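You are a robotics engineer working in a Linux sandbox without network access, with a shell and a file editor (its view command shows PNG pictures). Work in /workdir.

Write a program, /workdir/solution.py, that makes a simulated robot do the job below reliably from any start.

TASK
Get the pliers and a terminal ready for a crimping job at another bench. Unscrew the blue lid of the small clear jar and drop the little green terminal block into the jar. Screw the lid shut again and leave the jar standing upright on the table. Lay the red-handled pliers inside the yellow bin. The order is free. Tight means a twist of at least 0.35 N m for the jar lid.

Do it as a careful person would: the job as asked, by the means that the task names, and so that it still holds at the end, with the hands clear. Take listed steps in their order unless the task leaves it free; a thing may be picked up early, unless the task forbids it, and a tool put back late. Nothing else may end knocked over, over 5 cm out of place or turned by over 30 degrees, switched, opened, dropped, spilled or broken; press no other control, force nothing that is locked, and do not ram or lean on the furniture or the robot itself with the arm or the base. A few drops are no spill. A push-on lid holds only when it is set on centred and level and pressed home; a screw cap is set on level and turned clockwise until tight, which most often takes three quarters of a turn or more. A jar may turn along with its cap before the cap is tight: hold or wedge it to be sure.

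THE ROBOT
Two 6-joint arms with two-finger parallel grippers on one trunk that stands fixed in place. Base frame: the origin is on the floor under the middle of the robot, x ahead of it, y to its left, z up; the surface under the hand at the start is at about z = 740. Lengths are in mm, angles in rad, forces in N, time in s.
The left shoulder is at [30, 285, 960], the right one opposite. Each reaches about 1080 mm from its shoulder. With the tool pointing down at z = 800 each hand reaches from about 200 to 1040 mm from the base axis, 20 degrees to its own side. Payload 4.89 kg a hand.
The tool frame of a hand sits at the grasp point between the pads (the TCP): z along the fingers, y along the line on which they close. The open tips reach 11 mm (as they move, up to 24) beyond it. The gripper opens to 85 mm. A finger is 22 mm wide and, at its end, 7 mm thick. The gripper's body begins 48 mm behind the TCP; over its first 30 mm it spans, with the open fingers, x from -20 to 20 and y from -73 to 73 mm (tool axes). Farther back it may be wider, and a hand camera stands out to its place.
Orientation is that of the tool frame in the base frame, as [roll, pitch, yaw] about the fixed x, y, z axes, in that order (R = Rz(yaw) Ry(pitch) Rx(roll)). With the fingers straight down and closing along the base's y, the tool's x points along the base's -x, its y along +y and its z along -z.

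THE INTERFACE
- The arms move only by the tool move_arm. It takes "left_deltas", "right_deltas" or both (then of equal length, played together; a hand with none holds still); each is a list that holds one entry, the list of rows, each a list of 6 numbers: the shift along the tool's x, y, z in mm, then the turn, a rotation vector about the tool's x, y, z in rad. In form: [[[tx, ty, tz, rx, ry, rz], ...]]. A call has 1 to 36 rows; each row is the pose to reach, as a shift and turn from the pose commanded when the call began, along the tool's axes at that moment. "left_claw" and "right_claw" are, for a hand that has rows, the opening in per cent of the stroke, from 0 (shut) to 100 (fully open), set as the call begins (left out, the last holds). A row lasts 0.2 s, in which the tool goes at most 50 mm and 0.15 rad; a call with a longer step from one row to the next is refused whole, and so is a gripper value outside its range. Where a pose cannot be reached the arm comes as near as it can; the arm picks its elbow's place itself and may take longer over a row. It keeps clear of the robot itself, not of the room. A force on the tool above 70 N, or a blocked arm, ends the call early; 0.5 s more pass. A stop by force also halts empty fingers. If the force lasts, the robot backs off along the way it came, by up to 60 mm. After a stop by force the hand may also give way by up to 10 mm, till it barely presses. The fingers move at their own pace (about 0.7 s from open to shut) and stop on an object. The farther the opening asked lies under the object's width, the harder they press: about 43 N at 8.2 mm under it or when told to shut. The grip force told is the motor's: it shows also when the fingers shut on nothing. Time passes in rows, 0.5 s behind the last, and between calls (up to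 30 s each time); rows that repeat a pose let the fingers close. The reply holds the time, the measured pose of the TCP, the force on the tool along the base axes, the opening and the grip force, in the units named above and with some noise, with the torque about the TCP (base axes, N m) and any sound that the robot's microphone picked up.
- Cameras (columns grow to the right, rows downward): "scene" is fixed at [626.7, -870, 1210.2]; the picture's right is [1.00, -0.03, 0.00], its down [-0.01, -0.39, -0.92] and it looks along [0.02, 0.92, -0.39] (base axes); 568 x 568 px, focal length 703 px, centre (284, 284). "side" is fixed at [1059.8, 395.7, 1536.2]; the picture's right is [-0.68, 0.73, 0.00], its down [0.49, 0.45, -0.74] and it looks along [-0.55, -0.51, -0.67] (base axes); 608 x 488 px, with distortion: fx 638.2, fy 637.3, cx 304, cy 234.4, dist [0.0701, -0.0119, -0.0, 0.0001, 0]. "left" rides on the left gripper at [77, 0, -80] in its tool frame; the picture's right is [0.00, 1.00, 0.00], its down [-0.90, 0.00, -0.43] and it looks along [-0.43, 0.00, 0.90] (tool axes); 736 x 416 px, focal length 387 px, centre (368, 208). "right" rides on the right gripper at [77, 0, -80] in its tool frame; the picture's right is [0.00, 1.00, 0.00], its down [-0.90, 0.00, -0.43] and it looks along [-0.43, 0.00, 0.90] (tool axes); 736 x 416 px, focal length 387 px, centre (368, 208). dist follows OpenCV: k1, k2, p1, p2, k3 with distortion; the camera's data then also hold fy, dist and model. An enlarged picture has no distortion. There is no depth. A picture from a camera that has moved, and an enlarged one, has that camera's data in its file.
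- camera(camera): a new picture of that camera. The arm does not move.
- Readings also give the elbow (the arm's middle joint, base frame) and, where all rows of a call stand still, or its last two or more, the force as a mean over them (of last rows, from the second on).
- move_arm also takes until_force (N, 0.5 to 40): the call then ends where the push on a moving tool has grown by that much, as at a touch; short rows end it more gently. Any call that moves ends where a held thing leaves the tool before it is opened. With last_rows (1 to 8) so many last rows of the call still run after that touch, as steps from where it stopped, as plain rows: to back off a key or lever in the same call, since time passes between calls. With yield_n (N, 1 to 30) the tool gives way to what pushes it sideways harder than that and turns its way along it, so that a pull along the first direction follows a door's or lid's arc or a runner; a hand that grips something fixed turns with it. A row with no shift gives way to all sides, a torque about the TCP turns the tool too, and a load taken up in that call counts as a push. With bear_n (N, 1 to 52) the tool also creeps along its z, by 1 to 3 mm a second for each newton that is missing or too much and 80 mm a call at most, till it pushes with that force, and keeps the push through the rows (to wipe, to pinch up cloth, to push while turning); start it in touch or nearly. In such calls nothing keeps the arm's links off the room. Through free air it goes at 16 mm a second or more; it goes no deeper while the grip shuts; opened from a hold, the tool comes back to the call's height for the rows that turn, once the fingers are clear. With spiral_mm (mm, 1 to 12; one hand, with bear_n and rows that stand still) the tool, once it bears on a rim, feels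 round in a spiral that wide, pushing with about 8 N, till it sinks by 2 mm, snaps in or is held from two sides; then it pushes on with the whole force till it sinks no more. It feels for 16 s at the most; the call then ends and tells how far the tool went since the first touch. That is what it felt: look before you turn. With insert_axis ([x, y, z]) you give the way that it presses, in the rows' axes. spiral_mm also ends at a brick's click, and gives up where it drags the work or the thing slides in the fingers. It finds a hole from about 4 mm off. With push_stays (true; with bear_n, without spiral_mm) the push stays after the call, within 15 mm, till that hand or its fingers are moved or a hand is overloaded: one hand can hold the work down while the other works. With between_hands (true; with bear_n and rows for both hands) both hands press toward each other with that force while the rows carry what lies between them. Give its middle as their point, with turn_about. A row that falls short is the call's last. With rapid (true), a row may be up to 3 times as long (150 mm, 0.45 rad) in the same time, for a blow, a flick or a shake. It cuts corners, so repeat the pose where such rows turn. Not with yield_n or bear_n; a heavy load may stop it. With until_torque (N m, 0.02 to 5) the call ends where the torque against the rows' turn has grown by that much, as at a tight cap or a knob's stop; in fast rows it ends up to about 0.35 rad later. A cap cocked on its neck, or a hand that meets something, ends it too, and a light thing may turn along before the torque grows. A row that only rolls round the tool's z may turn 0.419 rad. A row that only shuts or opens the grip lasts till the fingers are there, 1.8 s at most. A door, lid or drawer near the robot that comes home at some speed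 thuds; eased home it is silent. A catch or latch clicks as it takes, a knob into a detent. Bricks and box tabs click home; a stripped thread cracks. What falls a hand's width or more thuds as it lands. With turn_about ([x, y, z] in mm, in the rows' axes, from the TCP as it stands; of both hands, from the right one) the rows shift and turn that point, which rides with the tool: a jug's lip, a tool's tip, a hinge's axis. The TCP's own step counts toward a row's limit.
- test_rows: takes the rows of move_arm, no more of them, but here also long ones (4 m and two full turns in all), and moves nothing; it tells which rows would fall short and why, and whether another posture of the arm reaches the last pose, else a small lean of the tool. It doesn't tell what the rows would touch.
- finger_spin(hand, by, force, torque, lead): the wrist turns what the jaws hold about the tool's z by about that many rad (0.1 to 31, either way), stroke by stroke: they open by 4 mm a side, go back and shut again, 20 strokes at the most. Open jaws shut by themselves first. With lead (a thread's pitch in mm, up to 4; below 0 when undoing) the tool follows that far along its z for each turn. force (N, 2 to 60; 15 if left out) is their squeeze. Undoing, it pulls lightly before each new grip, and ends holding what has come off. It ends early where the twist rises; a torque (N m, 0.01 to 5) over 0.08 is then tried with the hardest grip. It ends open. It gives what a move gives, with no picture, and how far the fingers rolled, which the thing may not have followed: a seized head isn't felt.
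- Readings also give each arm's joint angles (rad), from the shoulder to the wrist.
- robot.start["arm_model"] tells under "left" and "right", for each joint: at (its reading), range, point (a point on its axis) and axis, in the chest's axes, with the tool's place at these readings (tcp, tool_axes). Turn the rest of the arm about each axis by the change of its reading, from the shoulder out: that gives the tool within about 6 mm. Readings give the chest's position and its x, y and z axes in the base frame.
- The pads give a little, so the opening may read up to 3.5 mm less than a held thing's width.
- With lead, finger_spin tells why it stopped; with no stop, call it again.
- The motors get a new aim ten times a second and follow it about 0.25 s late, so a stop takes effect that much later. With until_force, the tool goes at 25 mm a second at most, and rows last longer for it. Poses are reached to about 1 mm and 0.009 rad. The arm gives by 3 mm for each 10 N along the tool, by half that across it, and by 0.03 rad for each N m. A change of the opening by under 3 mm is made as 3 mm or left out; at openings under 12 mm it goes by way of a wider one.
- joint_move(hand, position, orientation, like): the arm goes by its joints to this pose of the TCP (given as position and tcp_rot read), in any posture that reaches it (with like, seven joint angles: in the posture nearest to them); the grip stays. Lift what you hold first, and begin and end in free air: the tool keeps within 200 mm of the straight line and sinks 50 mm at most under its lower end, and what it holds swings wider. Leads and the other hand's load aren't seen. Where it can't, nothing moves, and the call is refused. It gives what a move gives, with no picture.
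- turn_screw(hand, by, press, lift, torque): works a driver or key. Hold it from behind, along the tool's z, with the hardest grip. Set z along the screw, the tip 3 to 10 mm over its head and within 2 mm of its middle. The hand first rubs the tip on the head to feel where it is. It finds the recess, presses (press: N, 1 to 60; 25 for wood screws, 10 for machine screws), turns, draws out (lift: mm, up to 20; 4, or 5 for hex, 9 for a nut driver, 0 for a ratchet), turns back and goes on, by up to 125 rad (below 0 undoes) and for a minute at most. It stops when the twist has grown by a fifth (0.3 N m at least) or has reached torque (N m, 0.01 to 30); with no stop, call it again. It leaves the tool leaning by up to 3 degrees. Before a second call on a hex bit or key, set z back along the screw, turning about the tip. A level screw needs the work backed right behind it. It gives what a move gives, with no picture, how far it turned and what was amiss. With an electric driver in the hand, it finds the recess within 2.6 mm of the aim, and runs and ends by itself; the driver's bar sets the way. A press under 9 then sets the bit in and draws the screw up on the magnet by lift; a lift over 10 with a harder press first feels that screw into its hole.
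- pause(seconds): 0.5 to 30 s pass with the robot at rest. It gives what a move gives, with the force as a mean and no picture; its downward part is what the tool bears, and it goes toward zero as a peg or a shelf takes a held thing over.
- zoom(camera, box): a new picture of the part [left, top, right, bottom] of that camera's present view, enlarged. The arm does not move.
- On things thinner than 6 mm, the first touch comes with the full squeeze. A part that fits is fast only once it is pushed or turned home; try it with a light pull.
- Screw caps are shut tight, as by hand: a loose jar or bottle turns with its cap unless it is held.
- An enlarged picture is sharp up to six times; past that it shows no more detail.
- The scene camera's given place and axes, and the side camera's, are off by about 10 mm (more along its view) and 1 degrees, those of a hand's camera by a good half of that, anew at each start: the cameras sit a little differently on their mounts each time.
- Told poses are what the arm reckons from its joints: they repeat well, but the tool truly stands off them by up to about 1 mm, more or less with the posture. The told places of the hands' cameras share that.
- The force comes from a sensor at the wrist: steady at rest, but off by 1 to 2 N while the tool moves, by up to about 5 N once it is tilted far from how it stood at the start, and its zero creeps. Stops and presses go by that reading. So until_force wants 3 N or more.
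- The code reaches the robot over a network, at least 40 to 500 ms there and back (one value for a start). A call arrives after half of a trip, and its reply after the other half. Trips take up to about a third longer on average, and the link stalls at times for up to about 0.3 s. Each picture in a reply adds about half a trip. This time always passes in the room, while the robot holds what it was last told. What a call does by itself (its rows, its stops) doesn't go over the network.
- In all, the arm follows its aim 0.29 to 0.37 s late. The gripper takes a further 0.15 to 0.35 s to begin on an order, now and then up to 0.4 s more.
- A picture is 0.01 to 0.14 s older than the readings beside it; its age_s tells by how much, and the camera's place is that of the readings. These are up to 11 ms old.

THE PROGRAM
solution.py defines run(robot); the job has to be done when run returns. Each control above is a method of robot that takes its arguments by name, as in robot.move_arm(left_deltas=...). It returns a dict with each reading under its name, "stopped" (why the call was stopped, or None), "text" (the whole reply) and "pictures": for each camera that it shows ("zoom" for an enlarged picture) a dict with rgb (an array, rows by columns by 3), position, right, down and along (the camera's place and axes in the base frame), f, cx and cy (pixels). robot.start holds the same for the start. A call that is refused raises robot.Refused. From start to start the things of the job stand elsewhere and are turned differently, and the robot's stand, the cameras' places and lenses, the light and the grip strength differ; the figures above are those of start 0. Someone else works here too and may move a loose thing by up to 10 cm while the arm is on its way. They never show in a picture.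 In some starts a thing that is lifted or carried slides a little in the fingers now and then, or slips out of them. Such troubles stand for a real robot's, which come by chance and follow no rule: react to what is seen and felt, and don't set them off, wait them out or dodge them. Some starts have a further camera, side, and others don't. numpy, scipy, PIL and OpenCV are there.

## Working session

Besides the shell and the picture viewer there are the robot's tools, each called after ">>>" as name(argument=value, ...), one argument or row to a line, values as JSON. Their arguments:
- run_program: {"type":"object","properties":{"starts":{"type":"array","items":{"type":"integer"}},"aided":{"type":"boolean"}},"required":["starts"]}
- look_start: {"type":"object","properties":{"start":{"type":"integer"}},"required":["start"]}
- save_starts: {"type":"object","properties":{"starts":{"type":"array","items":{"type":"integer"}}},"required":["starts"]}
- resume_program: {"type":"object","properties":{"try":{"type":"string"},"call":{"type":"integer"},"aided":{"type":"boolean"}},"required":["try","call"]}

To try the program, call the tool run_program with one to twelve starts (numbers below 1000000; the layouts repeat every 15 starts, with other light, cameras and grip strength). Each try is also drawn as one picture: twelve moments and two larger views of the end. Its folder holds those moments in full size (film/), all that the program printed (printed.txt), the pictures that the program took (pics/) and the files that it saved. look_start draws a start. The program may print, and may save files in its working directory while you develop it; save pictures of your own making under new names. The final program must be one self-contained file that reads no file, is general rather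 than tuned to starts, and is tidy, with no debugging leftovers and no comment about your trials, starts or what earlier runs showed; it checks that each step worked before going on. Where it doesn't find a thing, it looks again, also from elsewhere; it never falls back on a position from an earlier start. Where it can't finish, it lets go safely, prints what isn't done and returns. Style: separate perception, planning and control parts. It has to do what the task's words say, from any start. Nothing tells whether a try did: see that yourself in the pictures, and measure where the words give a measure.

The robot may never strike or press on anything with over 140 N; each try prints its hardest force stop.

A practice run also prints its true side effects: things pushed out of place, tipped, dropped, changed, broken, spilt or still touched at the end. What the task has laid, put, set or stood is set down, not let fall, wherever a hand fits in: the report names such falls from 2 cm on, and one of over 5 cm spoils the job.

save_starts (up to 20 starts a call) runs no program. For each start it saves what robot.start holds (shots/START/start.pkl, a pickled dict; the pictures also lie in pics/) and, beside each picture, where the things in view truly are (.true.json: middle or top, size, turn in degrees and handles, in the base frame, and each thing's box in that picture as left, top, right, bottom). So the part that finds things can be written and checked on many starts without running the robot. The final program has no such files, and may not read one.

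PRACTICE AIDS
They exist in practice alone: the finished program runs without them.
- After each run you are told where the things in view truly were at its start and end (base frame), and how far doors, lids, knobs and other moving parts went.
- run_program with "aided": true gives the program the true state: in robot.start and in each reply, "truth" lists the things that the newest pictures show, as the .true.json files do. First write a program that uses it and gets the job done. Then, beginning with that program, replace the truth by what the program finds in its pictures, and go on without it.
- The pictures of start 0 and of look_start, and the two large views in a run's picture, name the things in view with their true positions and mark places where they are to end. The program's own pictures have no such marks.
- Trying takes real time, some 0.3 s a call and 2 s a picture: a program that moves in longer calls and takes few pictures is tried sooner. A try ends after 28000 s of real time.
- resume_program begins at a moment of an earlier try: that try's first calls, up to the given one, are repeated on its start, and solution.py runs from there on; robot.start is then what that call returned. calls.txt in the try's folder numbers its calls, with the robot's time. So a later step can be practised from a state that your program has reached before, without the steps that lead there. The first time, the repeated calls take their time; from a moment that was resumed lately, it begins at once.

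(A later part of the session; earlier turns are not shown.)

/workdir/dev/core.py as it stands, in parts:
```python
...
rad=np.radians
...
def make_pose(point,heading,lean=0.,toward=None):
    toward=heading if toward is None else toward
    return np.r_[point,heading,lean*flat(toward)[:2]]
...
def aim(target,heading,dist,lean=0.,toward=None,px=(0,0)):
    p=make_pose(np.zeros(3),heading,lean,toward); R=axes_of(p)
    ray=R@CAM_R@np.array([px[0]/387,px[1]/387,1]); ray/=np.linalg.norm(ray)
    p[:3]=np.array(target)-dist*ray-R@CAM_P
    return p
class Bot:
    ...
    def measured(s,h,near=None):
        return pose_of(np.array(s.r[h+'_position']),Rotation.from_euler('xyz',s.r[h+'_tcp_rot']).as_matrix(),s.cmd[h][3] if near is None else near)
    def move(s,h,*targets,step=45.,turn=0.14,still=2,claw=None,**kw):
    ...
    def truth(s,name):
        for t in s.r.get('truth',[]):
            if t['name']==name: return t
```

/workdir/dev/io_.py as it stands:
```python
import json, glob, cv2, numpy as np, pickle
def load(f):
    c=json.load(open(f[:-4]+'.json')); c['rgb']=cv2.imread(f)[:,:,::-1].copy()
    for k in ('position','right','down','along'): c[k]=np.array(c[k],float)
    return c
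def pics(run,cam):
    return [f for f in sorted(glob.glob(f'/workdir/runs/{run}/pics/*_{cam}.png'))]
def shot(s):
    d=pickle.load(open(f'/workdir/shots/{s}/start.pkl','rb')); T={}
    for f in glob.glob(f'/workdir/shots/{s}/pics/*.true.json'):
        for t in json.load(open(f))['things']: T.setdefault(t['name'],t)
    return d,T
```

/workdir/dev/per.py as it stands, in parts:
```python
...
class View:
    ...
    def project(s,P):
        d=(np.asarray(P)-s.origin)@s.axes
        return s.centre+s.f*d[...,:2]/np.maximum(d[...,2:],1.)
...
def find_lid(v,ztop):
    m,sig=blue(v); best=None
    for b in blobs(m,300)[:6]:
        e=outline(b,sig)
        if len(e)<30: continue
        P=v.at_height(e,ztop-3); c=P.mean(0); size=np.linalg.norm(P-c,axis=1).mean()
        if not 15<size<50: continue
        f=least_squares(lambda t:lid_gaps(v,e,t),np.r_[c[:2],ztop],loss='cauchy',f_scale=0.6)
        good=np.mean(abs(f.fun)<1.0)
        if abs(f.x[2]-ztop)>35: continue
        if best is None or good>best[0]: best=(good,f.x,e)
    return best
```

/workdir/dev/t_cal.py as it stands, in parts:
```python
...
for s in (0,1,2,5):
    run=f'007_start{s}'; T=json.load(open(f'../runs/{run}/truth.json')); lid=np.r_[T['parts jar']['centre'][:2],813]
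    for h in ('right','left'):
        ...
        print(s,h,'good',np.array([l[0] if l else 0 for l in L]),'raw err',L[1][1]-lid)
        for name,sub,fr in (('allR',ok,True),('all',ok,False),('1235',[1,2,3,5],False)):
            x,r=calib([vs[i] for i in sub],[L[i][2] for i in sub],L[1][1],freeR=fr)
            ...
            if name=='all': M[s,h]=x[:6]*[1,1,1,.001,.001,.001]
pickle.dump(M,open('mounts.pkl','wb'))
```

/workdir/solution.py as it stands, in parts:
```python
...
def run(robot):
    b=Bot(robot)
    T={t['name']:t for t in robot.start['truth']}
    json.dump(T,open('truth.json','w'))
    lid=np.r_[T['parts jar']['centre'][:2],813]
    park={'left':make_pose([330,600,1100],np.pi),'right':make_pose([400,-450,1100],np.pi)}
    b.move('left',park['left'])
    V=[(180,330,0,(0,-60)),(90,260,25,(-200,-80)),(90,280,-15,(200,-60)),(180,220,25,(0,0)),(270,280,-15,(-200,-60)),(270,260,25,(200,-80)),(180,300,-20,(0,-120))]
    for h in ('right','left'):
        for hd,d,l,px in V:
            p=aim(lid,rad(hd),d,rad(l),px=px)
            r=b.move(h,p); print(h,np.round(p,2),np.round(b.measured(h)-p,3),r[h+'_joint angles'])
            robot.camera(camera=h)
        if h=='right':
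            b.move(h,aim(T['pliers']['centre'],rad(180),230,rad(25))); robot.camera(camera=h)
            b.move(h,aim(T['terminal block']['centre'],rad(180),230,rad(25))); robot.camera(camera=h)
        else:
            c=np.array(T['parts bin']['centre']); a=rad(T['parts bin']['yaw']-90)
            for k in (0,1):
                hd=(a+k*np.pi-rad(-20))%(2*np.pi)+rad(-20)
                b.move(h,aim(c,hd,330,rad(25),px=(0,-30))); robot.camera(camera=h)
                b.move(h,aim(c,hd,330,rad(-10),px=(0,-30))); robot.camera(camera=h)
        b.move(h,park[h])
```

View /workdir/dev/a.png

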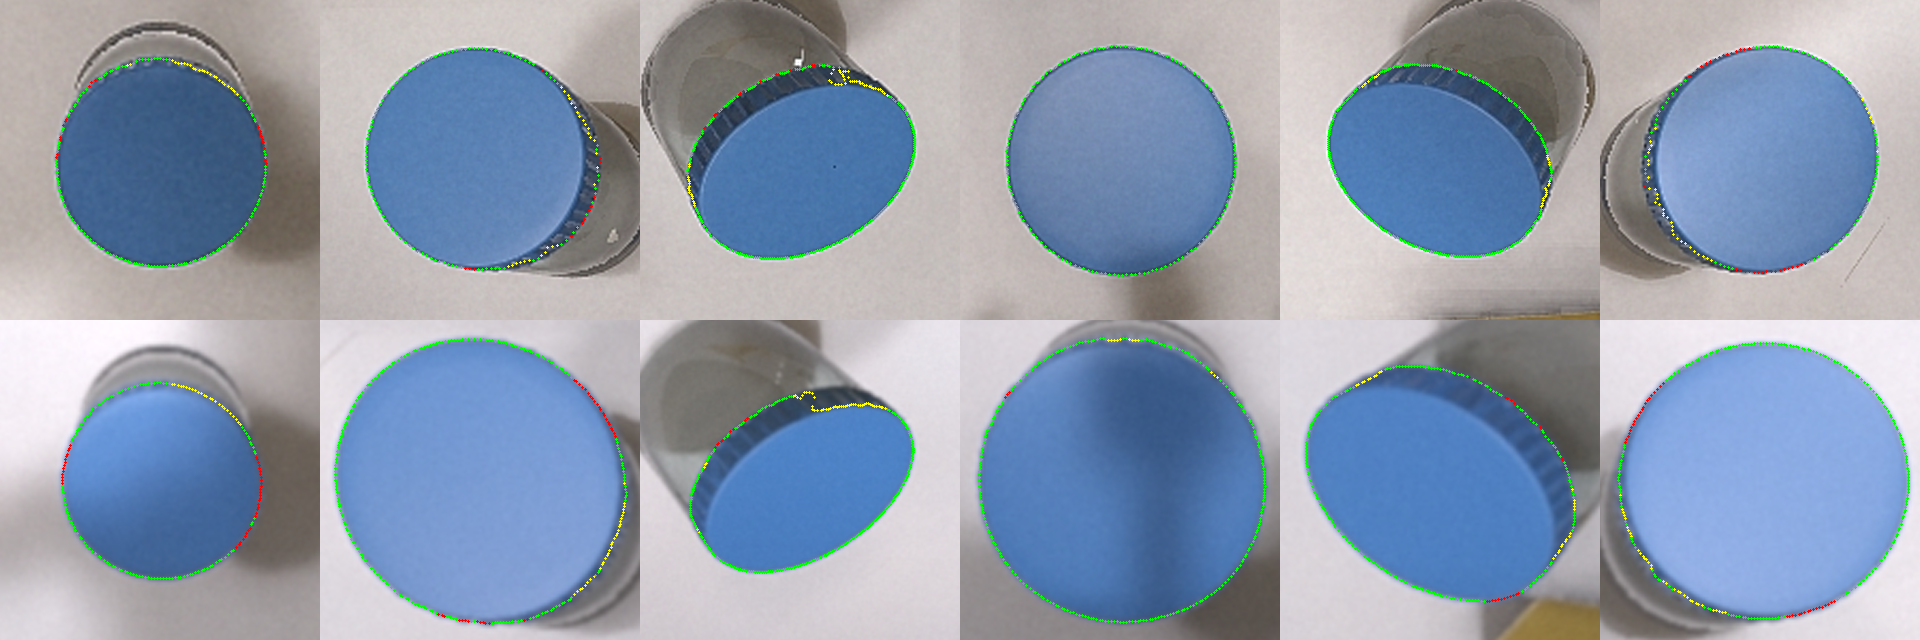

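```bash
cd /workdir/dev; sed -i 's/abs(f.x\[2\]-ztop)>35/abs(f.x[2]-ztop)>50/' per.py; sed -i "s/('1235',\[1,2,3,5\],False)/('1235',[i for i in (1,2,3,5) if i in ok],False)/" t_cal.py; python3 t_cal.py | grep -v allR | cut -c1-150
cat > t_bin.py <<'E'
from io_ import *; from per import *
M=pickle.load(open('mounts.pkl','rb'))
def rect(v,im,o,u,w,ur,vr,s=3,grid=10):
    U,V=np.meshgrid(np.arange(ur[0],ur[1],1/s),np.arange(vr[0],vr[1],1/s))
    q=v.project(np.array(o)+U[...,None]*np.array(u)+V[...,None]*np.array(w)).astype(np.float32)
    im=cv2.remap(im,q[...,0],q[...,1],cv2.INTER_CUBIC); ov=im.copy()
    for a in range(int(np.ceil(ur[0]/grid))*grid,ur[1],grid): cv2.line(ov,(int((a-ur[0])*s),0),(int((a-ur[0])*s),9999),(0,0,255) if a%50==0 else (255,100,0),1)
    for a in range(int(np.ceil(vr[0]/grid))*grid,vr[1],grid): cv2.line(ov,(0,int((a-vr[0])*s)),(9999,int((a-vr[0])*s)),(0,0,255) if a%50==0 else (255,100,0),1)
    im=cv2.addWeighted(im,0.75,ov,0.25,0)
    for a in range(int(np.ceil(ur[0]/50))*50,ur[1],50): cv2.putText(im,str(a),(int((a-ur[0])*s),12),0,0.45,(0,0,255),1)
    for a in range(int(np.ceil(vr[0]/50))*50,vr[1],50): cv2.putText(im,str(a),(0,int((a-vr[0])*s)),0,0.45,(0,0,255),1)
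    return im
if __name__=='__main__':
    s=0; run=f'007_start{s}'; T=json.load(open(f'../runs/{run}/truth.json')); B=T['parts bin']; a=np.radians(B['yaw']-90)
    u=np.array([np.cos(a),np.sin(a),0]); w=np.array([np.sin(a),-np.cos(a),0])
    rows=[]
    for f in pics(run,'left')[8:12][::2]:
        p=load(f); v=View(p,M[s,'left']); print(np.round(np.c_[u,w,[0,0,1]].T@(v.origin-np.r_[B['centre'][:2],0])))
        rows.append(np.hstack([rect(v,p['rgb'][:,:,::-1].copy(),np.r_[B['centre'][:2],z],u,w,(-140,140),(-90,90),s=3.4) for z in (865,743)]))
    cv2.imwrite('a.png',np.vstack(rows))
E
python3 t_bin.py
```

```text
0 right good [1.   0.98 0.92 0.91 1.   0.99 0.93 0.9 ] raw err [5.52 6.75 5.9 ]
     all [-3.11 -1.39  2.59 15.77 -6.75  0.05] lid err [0.15 1.22 1.23] R 29.9 res [0.26 0.22 0.24 0.17 0.18 0.16 0.32 0.18]
     1235 [-3.98 -1.64  3.68 17.84 -2.7  -3.23] lid err [ 0.    1.68 -0.04] R 29.9 res [0.21 0.18 0.19 0.12]
0 left good [0.86 1.   0.   0.95 1.   1.   1.   0.94] raw err [-4.83 -4.31 10.95]
     all [ 1.28 -0.62 12.47 -3.78  7.77  7.08] lid err [ 0.77 -0.33  0.22] R 29.9 res [0.48 0.2  0.25 0.16 0.2  0.26 0.19]
     1235 [ 0.83 -1.56 14.85 -1.12 10.83  3.02] lid err [ 0.29  0.13 -2.09] R 29.9 res [0.2  0.14 0.1 ]
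1 right good [1.   1.   0.89 0.92 1.   0.98 0.9  0.96] raw err [3.74 0.68 9.1 ]
     all [-1.87  1.18  6.53 25.16 -2.79  8.06] lid err [-0.31 -1.52  0.86] R 29.9 res [0.37 0.1  0.28 0.17 0.2  0.12 0.28 0.12]
     1235 [-2.21  1.95  6.05 26.99 -1.63  8.6 ] lid err [-0.26 -1.61  1.28] R 29.9 res [0.14 0.22 0.22 0.12]
1 left good [0.82 1.   0.98 1.   1.   1.   0.98 0.94] raw err [-3.73  2.41  2.33]
     all [-3.08  2.11  4.72  1.63 -0.29  3.4 ] lid err [-0.8  -0.43 -0.31] R 29.9 res [0.88 0.13 0.28 0.12 0.4  0.17 0.17 0.14]
     1235 [-2.1   4.26  3.97  7.56 -3.58  3.88] lid err [-0.91 -0.59  0.8 ] R 29.9 res [0.17 0.16 0.16 0.11]
2 right good [0.94 1.   0.93 0.78 1.   1.   0.94 0.9 ] raw err [ 0.67  0.07 -3.28]
     all [ 0.16  1.42 -3.49  0.78 -2.86  2.69] lid err [-0.03 -0.54  1.45] R 29.9 res [0.14 0.24 0.28 0.17 0.15 0.28 0.22]
     1235 [-1.65  1.6  -2.97  2.73  4.28  4.79] lid err [-0.02  0.09 -0.12] R 29.9 res [0.23 0.2  0.13]
2 left good [0.75 1.   1.   0.86 1.   1.   1.   0.92] raw err [ 12.8   -1.61 -17.08]
     all [  1.91  -2.3  -18.39   5.36  -0.    -2.29] lid err [-0.1   0.07  0.48] R 29.9 res [0.32 0.06 0.21 0.14 0.14 0.17 0.29]
     1235 [  1.2   -3.06 -17.6    5.6    3.37  -5.6 ] lid err [-0.27  0.55 -0.69] R 29.9 res [0.26 0.11 0.35 0.12]
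5 right good [0.96 1.   0.93 0.98 1.   1.   1.   0.96] raw err [ 1.46 -2.39 -2.39]
     all [-2.01  1.68 -1.7   3.47 10.43  7.2 ] lid err [ 0.51 -0.57  0.59] R 29.9 res [0.69 0.12 0.14 0.11 0.14 0.16 0.15 0.19]
     1235 [-0.66  2.92 -1.44  8.16  6.23  6.35] lid err [ 0.39 -0.57  0.62] R 29.9 res [0.13 0.13 0.15 0.1 ]
5 left good [0.94 1.   0.91 1.   1.   1.   0.99 1.  ] raw err [  2.18  -1.54 -12.83]
     all [  2.59   4.96 -13.7    3.89  -3.26  -9.34] lid err [-0.42 -0.62  0.91] R 29.9 res [0.26 0.11 0.2  0.17 0.2  0.18 0.26 0.17]
     1235 [  3.3    6.29 -13.53   8.08  -5.99  -8.63] lid err [-0.65 -0.8   1.26] R 29.9 res [0.13 0.33 0.1  0.15]
[-123.   17. 1094.]
[ -82.    5. 1098.]
```

View /workdir/dev/a.png

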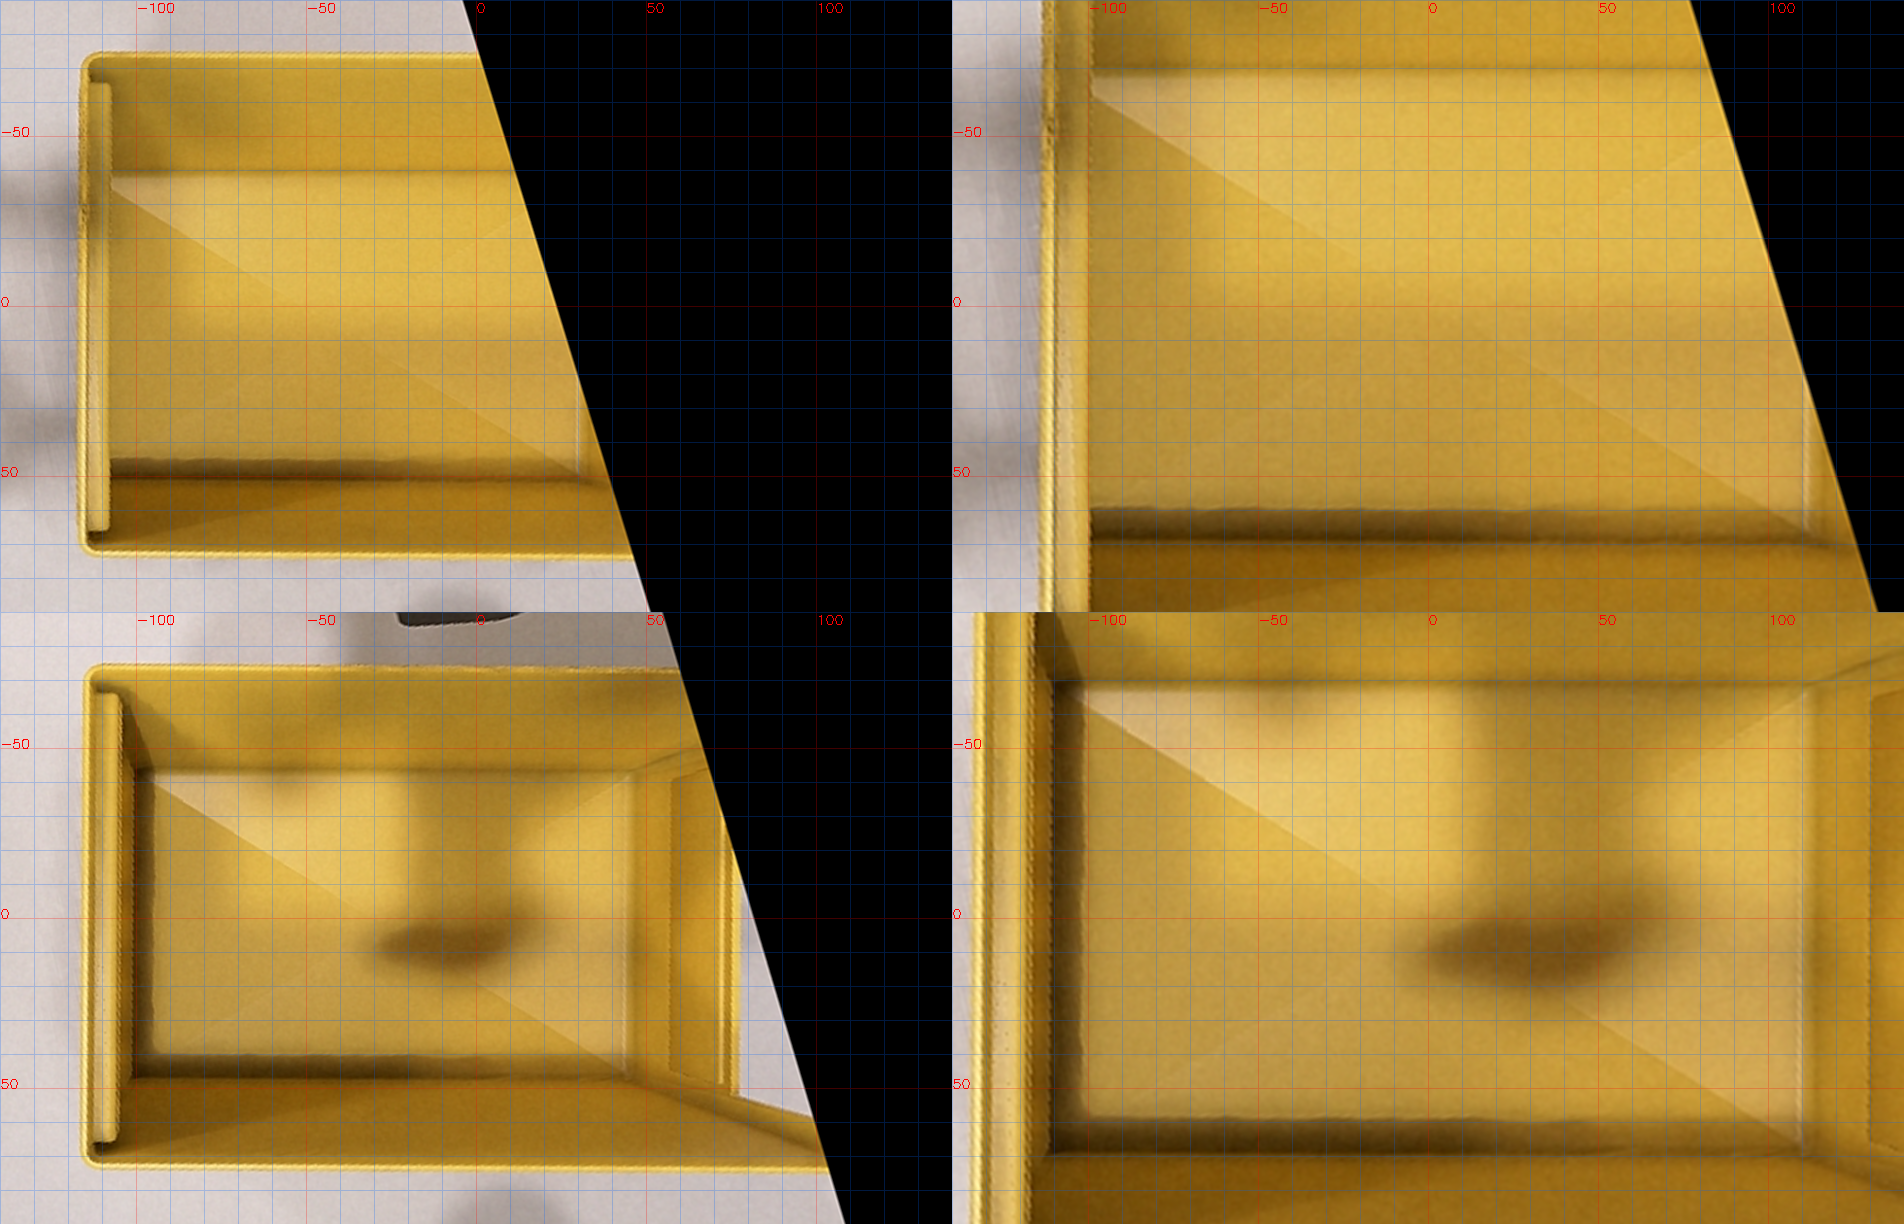

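```bash
cd /workdir/dev; cat > t_pl.py <<'E'
from t_bin import *
rows=[]
for s in (0,2):
    run=f'007_start{s}'; T=json.load(open(f'../runs/{run}/truth.json')); row=[]
    for name,k,ur,vr,sc,z in (('pliers',8,(-110,110),(-40,40),6,748),('terminal block',9,(-20,20),(-20,20),12,750)):
        B=T[name]; a=np.radians(B['yaw'])
        u=np.array([np.cos(a),np.sin(a),0]); w=np.array([np.sin(a),-np.cos(a),0])
        p=load(pics(run,'right')[k]); v=View(p,M[s,'right'])
        row.append(rect(v,p['rgb'][:,:,::-1].copy(),np.r_[B['centre'][:2],z],u,w,ur,vr,s=sc))
    rows.append(np.hstack(row))
cv2.imwrite('a.png',np.vstack(rows))
E
python3 t_pl.py
```

```text
(no output)
```

View /workdir/dev/a.png

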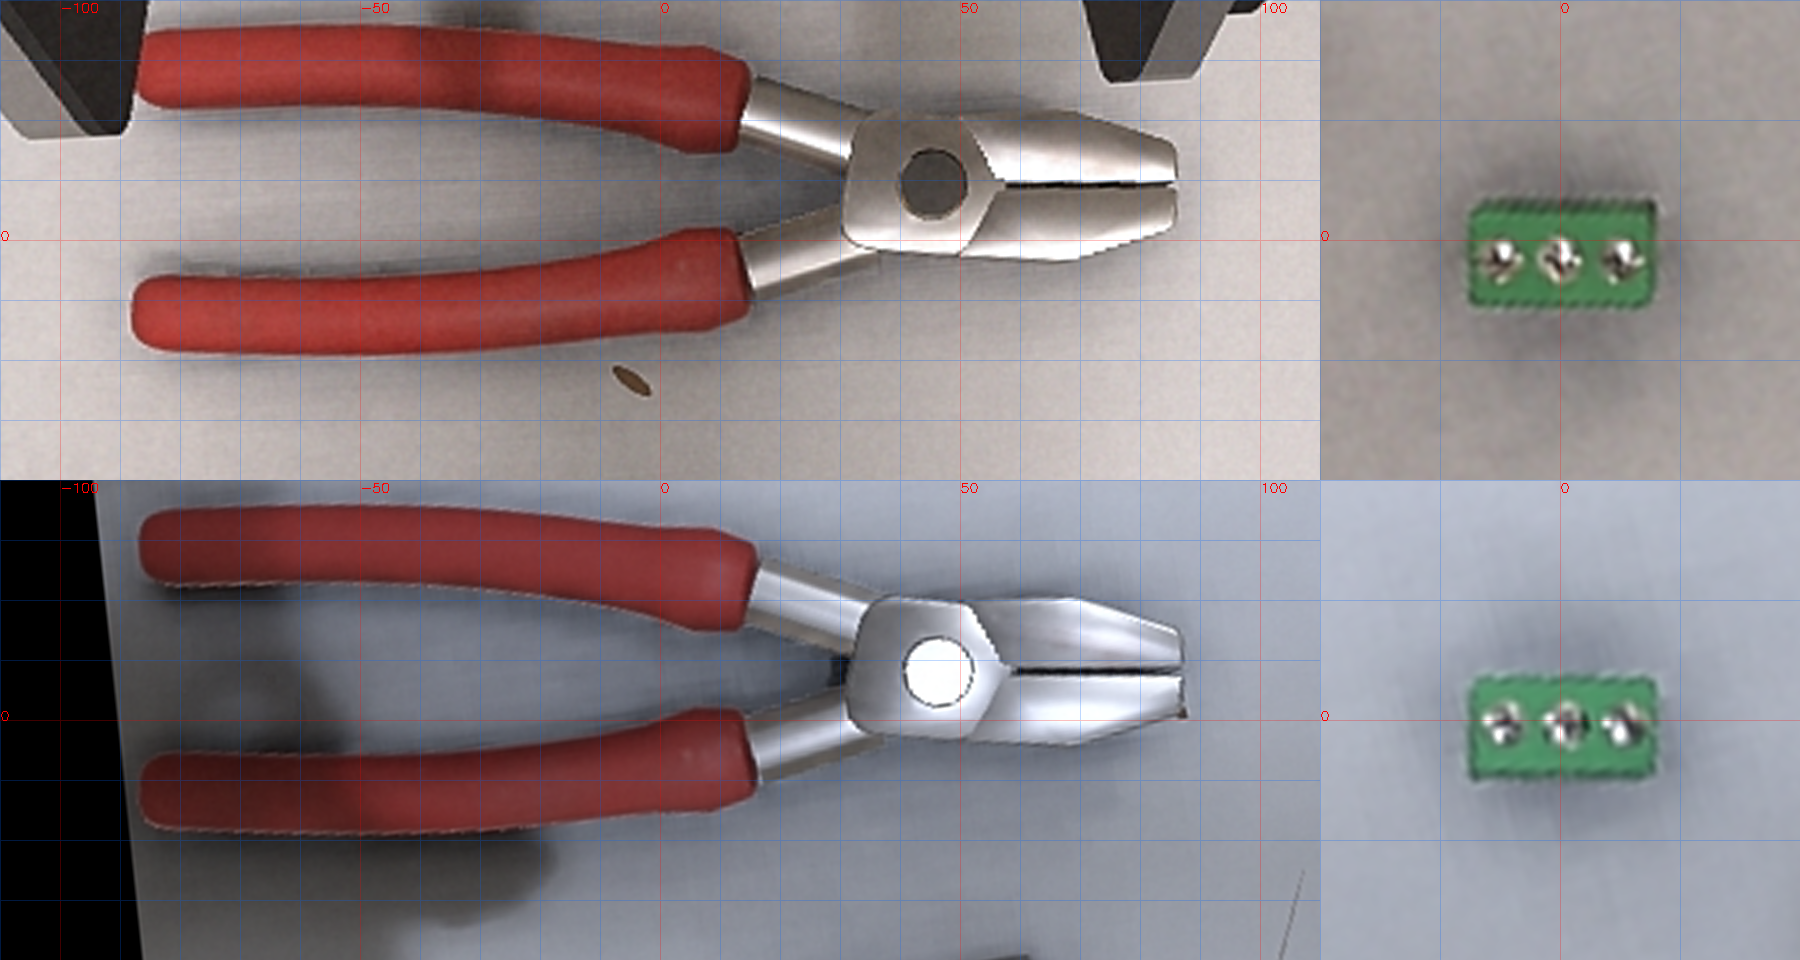

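```bash
cd /workdir; cat > solution.py <<'E'
import sys, os
sys.path.insert(0,'/workdir/dev')
from core import *
import core
def run(robot):
    b=Bot(robot); b.cmd['left']=b.measured('left',rad(100))
    log=open('log.txt','w')
    def P(tag):
        r=b.r; l=b.truth('jar lid'); j=b.truth('parts jar')
        print(tag,r['left_position'],r['left_contact_force'],r['left_wrist_torque'],l['centre'],l['tilt'],j['centre'],j['tilt'],file=log,flush=True)
    for dx,dy in ((0,1.5),(0,3),(3,0),(0,-4.5),(0,7)):
        b.move('left',make_pose([650+dx,dy,842],rad(100))); P(f'over {dx} {dy}')
        b.move('left',make_pose([650+dx,dy,822],rad(100)),step=1.5,until_force=6); b.r=robot.pause(seconds=0.5); P('  down')
        if b.r['left_position'][2]>828:
            b.r=robot.move_arm(left_deltas=[[[0]*6]*3],bear_n=8,spiral_mm=8); P('  spiral'); print(b.r['text'].split('\n')[-2:],b.r['text'].split('\n')[0],b.r['stopped'],file=log)
            b.cmd['left']=b.measured('left')
        b.move('left',b.cmd['left']+[0,0,16,0,0,0],step=4); P('  up')
    b.move('left',make_pose([650,0,880],rad(100)),make_pose([500,-20,880],rad(100)),make_pose([500,-20,775],rad(100)))
    b.move('left',make_pose([500,-20,750],rad(100)),step=1.5,until_force=4); b.r=robot.pause(seconds=0.5); P('lid on table')
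    b.move('left',b.cmd['left']+[0,0,3,0,0,0],claw=100); b.move('left',make_pose([500,-20,800],rad(100)));P('open')
    robot.camera(camera='left')
    for c in (100,88,72,56,35,10):
        b.move('left',make_pose([500,-100,800],rad(100)),claw=c); b.move('left',make_pose([500,-100,770],rad(100)))
        b.move('left',make_pose([500,-100,745],rad(100)),step=1.,until_force=4); P(f"touch0 {b.r['left_finger_gap']}"); b.r=robot.pause(seconds=0.5); P(f"touch {b.r['left_finger_gap']}")
        b.move('left',make_pose([500,-100,800],rad(100)))
    for hd,l,d in ((100,25,200),(100,0,200),(100,12,260)):
        b.move('left',make_pose([500,-100,950],rad(100)) if l==25 else b.cmd['left'],aim([650,0,800],rad(hd),d,rad(l),px=(0,-20))); robot.camera(camera='left')
E
```

```text
(no output)
```

>>> resume_program(
  try="005_start0",
  call=77,
  aided=true,
)

```text
start 0: the program ran to its end; ended at 294 s after 66 calls; force stops 0; side effects: parts jar is still touched; picture: runs/008_start0/film.png
truly, at the start (base frame, mm): parts jar middle [650.0, 0.0, 775.0], turned -90.0 degrees; terminal block middle [755.0, -163.0, 745.0], turned 156.0 degrees; pliers middle [807.0, -266.0, 748.0], turned -94.0 degrees; parts bin middle [607.0, 185.0, 802.0], turned 95.0 degrees; jar lid middle [650.0, 0.0, 807.0], turned -90.0 degrees; claw finger middle [825.0, 146.0, 828.0], turned to 17.5 degrees (shut 0.0, open 35.0); stripboard middle [725.0, -245.0, 748.0], turned -84.0 degrees; claw boom middle [836.0, 238.0, 826.0], turned to -0.0 degrees (shut -25.0, open 50.0); claw wrist middle [839.0, 185.0, 815.0], turned to 0.0 degrees (shut -75.0, open 75.0); claw thumb middle [865.0, 146.0, 828.0], turned to 17.5 degrees (shut 0.0, open 35.0); claw turntable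 middle [841.0, 285.0, 815.0], turned to -0.0 degrees (shut -75.0, open 75.0)
truly, at the end (base frame, mm): parts jar middle [651.0, 0.0, 775.0], turned -93.0 degrees; terminal block middle [755.0, -163.0, 745.0], turned 156.0 degrees; pliers middle [807.0, -266.0, 748.0], turned -94.0 degrees; parts bin middle [607.0, 185.0, 802.0], turned 95.0 degrees; jar lid middle [498.0, -19.0, 746.0], turned 70.0 degrees; claw finger middle [825.0, 146.0, 828.0], turned to 17.5 degrees (shut 0.0, open 35.0); stripboard middle [725.0, -245.0, 748.0], turned -84.0 degrees; test cube middle [900.0, 15.0, 748.0], turned -78.0 degrees; claw thumb middle [865.0, 146.0, 828.0], turned to 17.5 degrees (shut 0.0, open 35.0); small bolt middle [911.0, -65.0, 747.0], turned -82.0 degrees; small bolt middle [917.0, -43.0, 747.0], turned 70.0 degrees; claw wrist middle [839.0, 185.0, 815.0], turned to 0.0 degrees (shut -75.0, open 75.0); small bolt middle [931.0, -49.0, 747.0], turned 110.0 degrees; screw dish middle [930.0, -60.0, 753.0], turned -90.0 degrees; small bolt middle [943.0, -47.0, 747.0], turned -66.0 degrees; small bolt middle [939.0, -76.0, 747.0], turned 15.0 degrees
truly, parts that move: claw finger turns from 0 (shut) to 35 (open) degrees: 17.5 at the start, 17.5 to 17.5 on the way, 17.5 at the end; claw boom turns from -25 (shut) to 50 (open) degrees: -0 at the start, -0 to -0 on the way, -0 at the end; claw wrist turns from -75 (shut) to 75 (open) degrees: 0 at the start, 0 to 0 on the way, 0 at the end; claw thumb turns from 0 (shut) to 35 (open) degrees: 17.5 at the start, 17.5 to 17.5 on the way, 17.5 at the end; claw turntable turns from -75 (shut) to 75 (open) degrees: -0 at the start, -0 to -0 on the way, -0 at the end
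   EXTRA left 127.3 ["stopped in row 15 (left hand): the force on the tool changed by as much as was asked; the commanded pose now lies on the row's line, as far along as the tool got"]
   EXTRA left 135.7 ["stopped in row 11 (left hand): the force on the tool changed by as much as was asked; the commanded pose now lies on the row's line, as far along as the tool got"]
   EXTRA left 147.5 ["stopped in row 11 (left hand): the force on the tool changed by as much as was asked; the commanded pose now lies on the row's line, as far along as the tool got"]
   EXTRA left 162.5 ["stopped in row 11 (left hand): the force on the tool changed by as much as was asked; the commanded pose now lies on the row's line, as far along as the tool got"]
   EXTRA left 187.9 ["stopped in row 8 (left hand): the force on the tool changed by as much as was asked; the commanded pose now lies on the row's line, as far along as the tool got"]
   EXTRA left 215.1 ["stopped in row 10 (left hand): the force on the tool changed by as much as was asked; the commanded pose now lies on the row's line, as far along as the tool got"]
   EXTRA left 229.2 ["stopped in row 23 (left hand): the force on the tool changed by as much as was asked; the commanded pose now lies on the row's line, as far along as the tool got"]
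   EXTRA left 240.8 ["stopped in row 19 (left hand): the force on the tool changed by as much as was asked; the commanded pose now lies on the row's line, as far along as the tool got"]
   EXTRA left 251.7 ["stopped in row 15 (left hand): the force on the tool changed by as much as was asked; the commanded pose now lies on the row's line, as far along as the tool got"]
   EXTRA left 261.9 ["stopped in row 13 (left hand): the force on the tool changed by as much as was asked; the commanded pose now lies on the row's line, as far along as the tool got"]
   EXTRA left 271.7 ["stopped in row 10 (left hand): the force on the tool changed by as much as was asked; the commanded pose now lies on the row's line, as far along as the tool got"]
   EXTRA left 281.4 ["stopped in row 10 (left hand): the force on the tool changed by as much as was asked; the commanded pose now lies on the row's line, as far along as the tool got"]
```

```bash
cd /workdir; ls runs; cat runs/008_start0/log.txt; ls runs/008_start0 runs/008_start0/pics; cat solution.py
```

```text
002_start0
003_start0
004_start0
005_start0
006_start0
007_start0
007_start1
007_start2
007_start5
008_start0
over 0 1.5 [650.2, 0.9, 842.8] [0.1, 0.0, 0.5] [0.0, 0.03, 0.01] [650.0, 1.0, 827.0] 1 [650.0, 0.0, 775.0] 0
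  down [650.0, 0.8, 826.1] [-0.1, 0.3, 0.5] [-0.07, 0.01, -0.01] [650.0, 0.0, 810.0] 1 [650.0, 0.0, 775.0] 1
  up [650.1, 0.4, 841.9] [-0.2, 0.5, -0.7] [-0.08, -0.02, -0.02] [650.0, 0.0, 826.0] 1 [650.0, 0.0, 775.0] 1
over 0 3 [650.1, 2.3, 841.8] [-0.1, 0.1, -0.6] [-0.03, -0.01, -0.03] [650.0, 2.0, 826.0] 1 [650.0, 0.0, 775.0] 1
  down [650.3, 2.7, 832.3] [0.2, 0.2, 0.2] [-0.04, 0.03, 0.0] [651.0, 2.0, 816.0] 1 [650.0, 0.0, 775.0] 1
  spiral [650.4, 1.0, 825.9] [0.5, -0.3, 1.4] [-0.05, 0.04, 0.01] [650.0, 1.0, 810.0] 0 [650.0, 1.0, 775.0] 0
['chest axes: [[1.0, 0.0, 0.0], [0.0, 1.0, 0.0], [0.0, 0.0, 1.0]]', 'stopped in row 3 (left hand): it sank and bears again, or is held from two sides; the commanded pose is now the measured one'] time_s: 140.6 stopped in row 3 (left hand): it sank and bears again, or is held from two sides; the commanded pose is now the measured one
  up [651.0, 1.2, 841.9] [0.1, 0.0, -0.9] [0.0, 0.01, -0.02] [651.0, 1.0, 826.0] 0 [651.0, 1.0, 775.0] 0
over 3 0 [653.4, 0.3, 841.8] [-0.2, 0.2, -0.6] [-0.04, -0.02, -0.01] [653.0, 0.0, 826.0] 1 [651.0, 1.0, 775.0] 0
  down [653.5, 0.3, 832.5] [0.2, 0.1, 0.6] [-0.03, 0.04, -0.02] [653.0, 0.0, 817.0] 1 [651.0, 1.0, 775.0] 0
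  spiral [650.7, -0.0, 826.1] [-0.4, 0.7, 0.8] [-0.08, -0.04, 0.0] [650.0, 0.0, 810.0] 1 [651.0, 0.0, 775.0] 1
['chest axes: [[1.0, 0.0, 0.0], [0.0, 1.0, 0.0], [0.0, 0.0, 1.0]]', 'stopped in row 3 (left hand): it sank and bears again, or is held from two sides; the commanded pose is now the measured one'] time_s: 155.5 stopped in row 3 (left hand): it sank and bears again, or is held from two sides; the commanded pose is now the measured one
  up [650.6, -0.1, 842.0] [-0.3, 0.1, -0.7] [-0.03, -0.03, -0.01] [651.0, 0.0, 826.0] 1 [651.0, 0.0, 775.0] 1
over 0 -4.5 [650.2, -4.2, 841.6] [-0.2, 0.5, -0.4] [-0.08, -0.01, -0.01] [650.0, -4.0, 826.0] 1 [651.0, 0.0, 775.0] 1
  down [650.5, -4.0, 831.8] [0.1, 0.0, 0.7] [0.0, 0.03, 0.0] [651.0, -4.0, 816.0] 1 [651.0, 0.0, 775.0] 0
  spiral [650.0, 0.6, 826.0] [-0.3, -2.3, 7.8] [-0.14, 0.02, -0.02] [650.0, 1.0, 811.0] 1 [650.0, 1.0, 775.0] 1
['chest position: [-0.3, 0.0, 959.9]', 'chest axes: [[1.0, 0.0, 0.0002], [0.0, 1.0, 0.0], [-0.0002, 0.0, 1.0]]'] time_s: 181.5 None
  up [649.4, 1.7, 837.4] [-0.3, 0.0, -0.9] [0.0, -0.02, -0.04] [649.0, 2.0, 822.0] 1 [651.0, 0.0, 776.0] 1
over 0 7 [649.5, 8.2, 837.3] [-0.1, 0.0, -0.3] [-0.01, -0.03, -0.01] [649.0, 8.0, 822.0] 1 [651.0, 0.0, 776.0] 1
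  down [649.5, 8.0, 832.2] [-0.3, 0.0, 0.3] [-0.04, -0.04, -0.01] [649.0, 8.0, 817.0] 1 [651.0, 0.0, 776.0] 1
  spiral [648.4, 1.7, 831.0] [3.0, 0.6, 5.7] [-0.14, -0.08, 0.04] [649.0, 2.0, 815.0] 1 [650.0, 0.0, 775.0] 1
['chest position: [-0.2, 0.0, 959.9]', 'chest axes: [[1.0, 0.0, 0.0001], [0.0, 1.0, 0.0], [-0.0001, 0.0, 1.0]]'] time_s: 206.9 None
  up [646.9, 1.1, 843.7] [-0.2, 0.4, -1.0] [-0.06, -0.04, -0.03] [647.0, 1.0, 828.0] 1 [651.0, 0.0, 775.0] 1
lid on table [497.9, -19.2, 761.9] [0.0, 0.3, 0.4] [-0.05, 0.02, 0.0] [498.0, -19.0, 746.0] 1 [651.0, 0.0, 775.0] 1
open [500.2, -19.2, 799.9] [-0.2, 0.2, -0.7] [-0.04, -0.03, -0.01] [498.0, -19.0, 746.0] 0 [651.0, 0.0, 775.0] 1
touch0 85.3 [500.1, -100.2, 750.9] [0.2, -0.1, 0.8] [0.01, -0.01, 0.0] [498.0, -19.0, 746.0] 0 [651.0, 0.0, 775.0] 1
touch 85.3 [500.1, -100.2, 751.0] [0.0, 0.0, 0.4] [0.02, 0.0, 0.0] [498.0, -19.0, 746.0] 0 [651.0, 0.0, 775.0] 1
touch0 75.1 [500.3, -100.0, 754.8] [0.0, 0.3, 0.7] [-0.04, -0.03, 0.0] [498.0, -19.0, 746.0] 0 [651.0, 0.0, 775.0] 1
touch 75.1 [500.2, -100.0, 754.8] [0.0, 0.2, 0.2] [-0.03, 0.01, 0.0] [498.0, -19.0, 746.0] 0 [651.0, 0.0, 775.0] 1
touch0 61.1 [500.4, -99.6, 758.6] [0.2, 0.0, 0.6] [-0.01, 0.03, 0.0] [498.0, -19.0, 746.0] 0 [651.0, 0.0, 775.0] 1
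touch 61.1 [500.4, -99.5, 758.6] [0.3, 0.3, 0.2] [-0.05, 0.05, -0.01] [498.0, -19.0, 746.0] 0 [651.0, 0.0, 775.0] 1
touch0 47.3 [499.9, -100.1, 761.6] [-0.4, 0.0, 0.8] [0.0, 0.0, 0.02] [498.0, -19.0, 746.0] 0 [651.0, 0.0, 775.0] 1
touch 47.3 [499.9, -100.1, 761.6] [-0.3, 0.1, 0.4] [-0.01, 0.01, 0.01] [498.0, -19.0, 746.0] 0 [651.0, 0.0, 775.0] 1
touch0 29.1 [499.8, -100.4, 763.7] [-0.2, 0.0, 0.7] [-0.01, -0.02, 0.01] [498.0, -19.0, 746.0] 0 [651.0, 0.0, 775.0] 1
touch 29.1 [499.9, -100.4, 763.7] [-0.4, 0.4, 0.5] [-0.05, -0.04, 0.0] [498.0, -19.0, 746.0] 0 [651.0, 0.0, 775.0] 1
touch0 8.8 [499.9, -99.7, 764.6] [0.0, 0.0, 0.9] [-0.03, -0.02, 0.01] [498.0, -19.0, 746.0] 0 [651.0, 0.0, 775.0] 1
touch 8.8 [499.9, -99.7, 764.6] [-0.4, -0.1, 0.5] [0.0, -0.06, 0.0] [498.0, -19.0, 746.0] 0 [651.0, 0.0, 775.0] 1
runs/008_start0:
calls.txt
film
film.png
log.txt
pics
printed.txt
solution.py

runs/008_start0/pics:
099_zoom.json
099_zoom.png
137_left.json
137_left.png
174_left.json
174_left.png
176_left.json
176_left.png
178_left.json
178_left.png
import sys, os
sys.path.insert(0,'/workdir/dev')
from core import *
import core
def run(robot):
    b=Bot(robot); b.cmd['left']=b.measured('left',rad(100))
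    log=open('log.txt','w')
    def P(tag):
        r=b.r; l=b.truth('jar lid'); j=b.truth('parts jar')
        print(tag,r['left_position'],r['left_contact_force'],r['left_wrist_torque'],l['centre'],l['tilt'],j['centre'],j['tilt'],file=log,flush=True)
    for dx,dy in ((0,1.5),(0,3),(3,0),(0,-4.5),(0,7)):
        b.move('left',make_pose([650+dx,dy,842],rad(100))); P(f'over {dx} {dy}')
        b.move('left',make_pose([650+dx,dy,822],rad(100)),step=1.5,until_force=6); b.r=robot.pause(seconds=0.5); P('  down')
        if b.r['left_position'][2]>828:
            b.r=robot.move_arm(left_deltas=[[[0]*6]*3],bear_n=8,spiral_mm=8); P('  spiral'); print(b.r['text'].split('\n')[-2:],b.r['text'].split('\n')[0],b.r['stopped'],file=log)
            b.cmd['left']=b.measured('left')
        b.move('left',b.cmd['left']+[0,0,16,0,0,0],step=4); P('  up')
    b.move('left',make_pose([650,0,880],rad(100)),make_pose([500,-20,880],rad(100)),make_pose([500,-20,775],rad(100)))
    b.move('left',make_pose([500,-20,750],rad(100)),step=1.5,until_force=4); b.r=robot.pause(seconds=0.5); P('lid on table')
    b.move('left',b.cmd['left']+[0,0,3,0,0,0],claw=100); b.move('left',make_pose([500,-20,800],rad(100)));P('open')
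    robot.camera(camera='left')
    for c in (100,88,72,56,35,10):
        b.move('left',make_pose([500,-100,800],rad(100)),claw=c); b.move('left',make_pose([500,-100,770],rad(100)))
        b.move('left',make_pose([500,-100,745],rad(100)),step=1.,until_force=4); P(f"touch0 {b.r['left_finger_gap']}"); b.r=robot.pause(seconds=0.5); P(f"touch {b.r['left_finger_gap']}")
        b.move('left',make_pose([500,-100,800],rad(100)))
    for hd,l,d in ((100,25,200),(100,0,200),(100,12,260)):
        b.move('left',make_pose([500,-100,950],rad(100)) if l==25 else b.cmd['left'],aim([650,0,800],rad(hd),d,rad(l),px=(0,-20))); robot.camera(camera='left')
```

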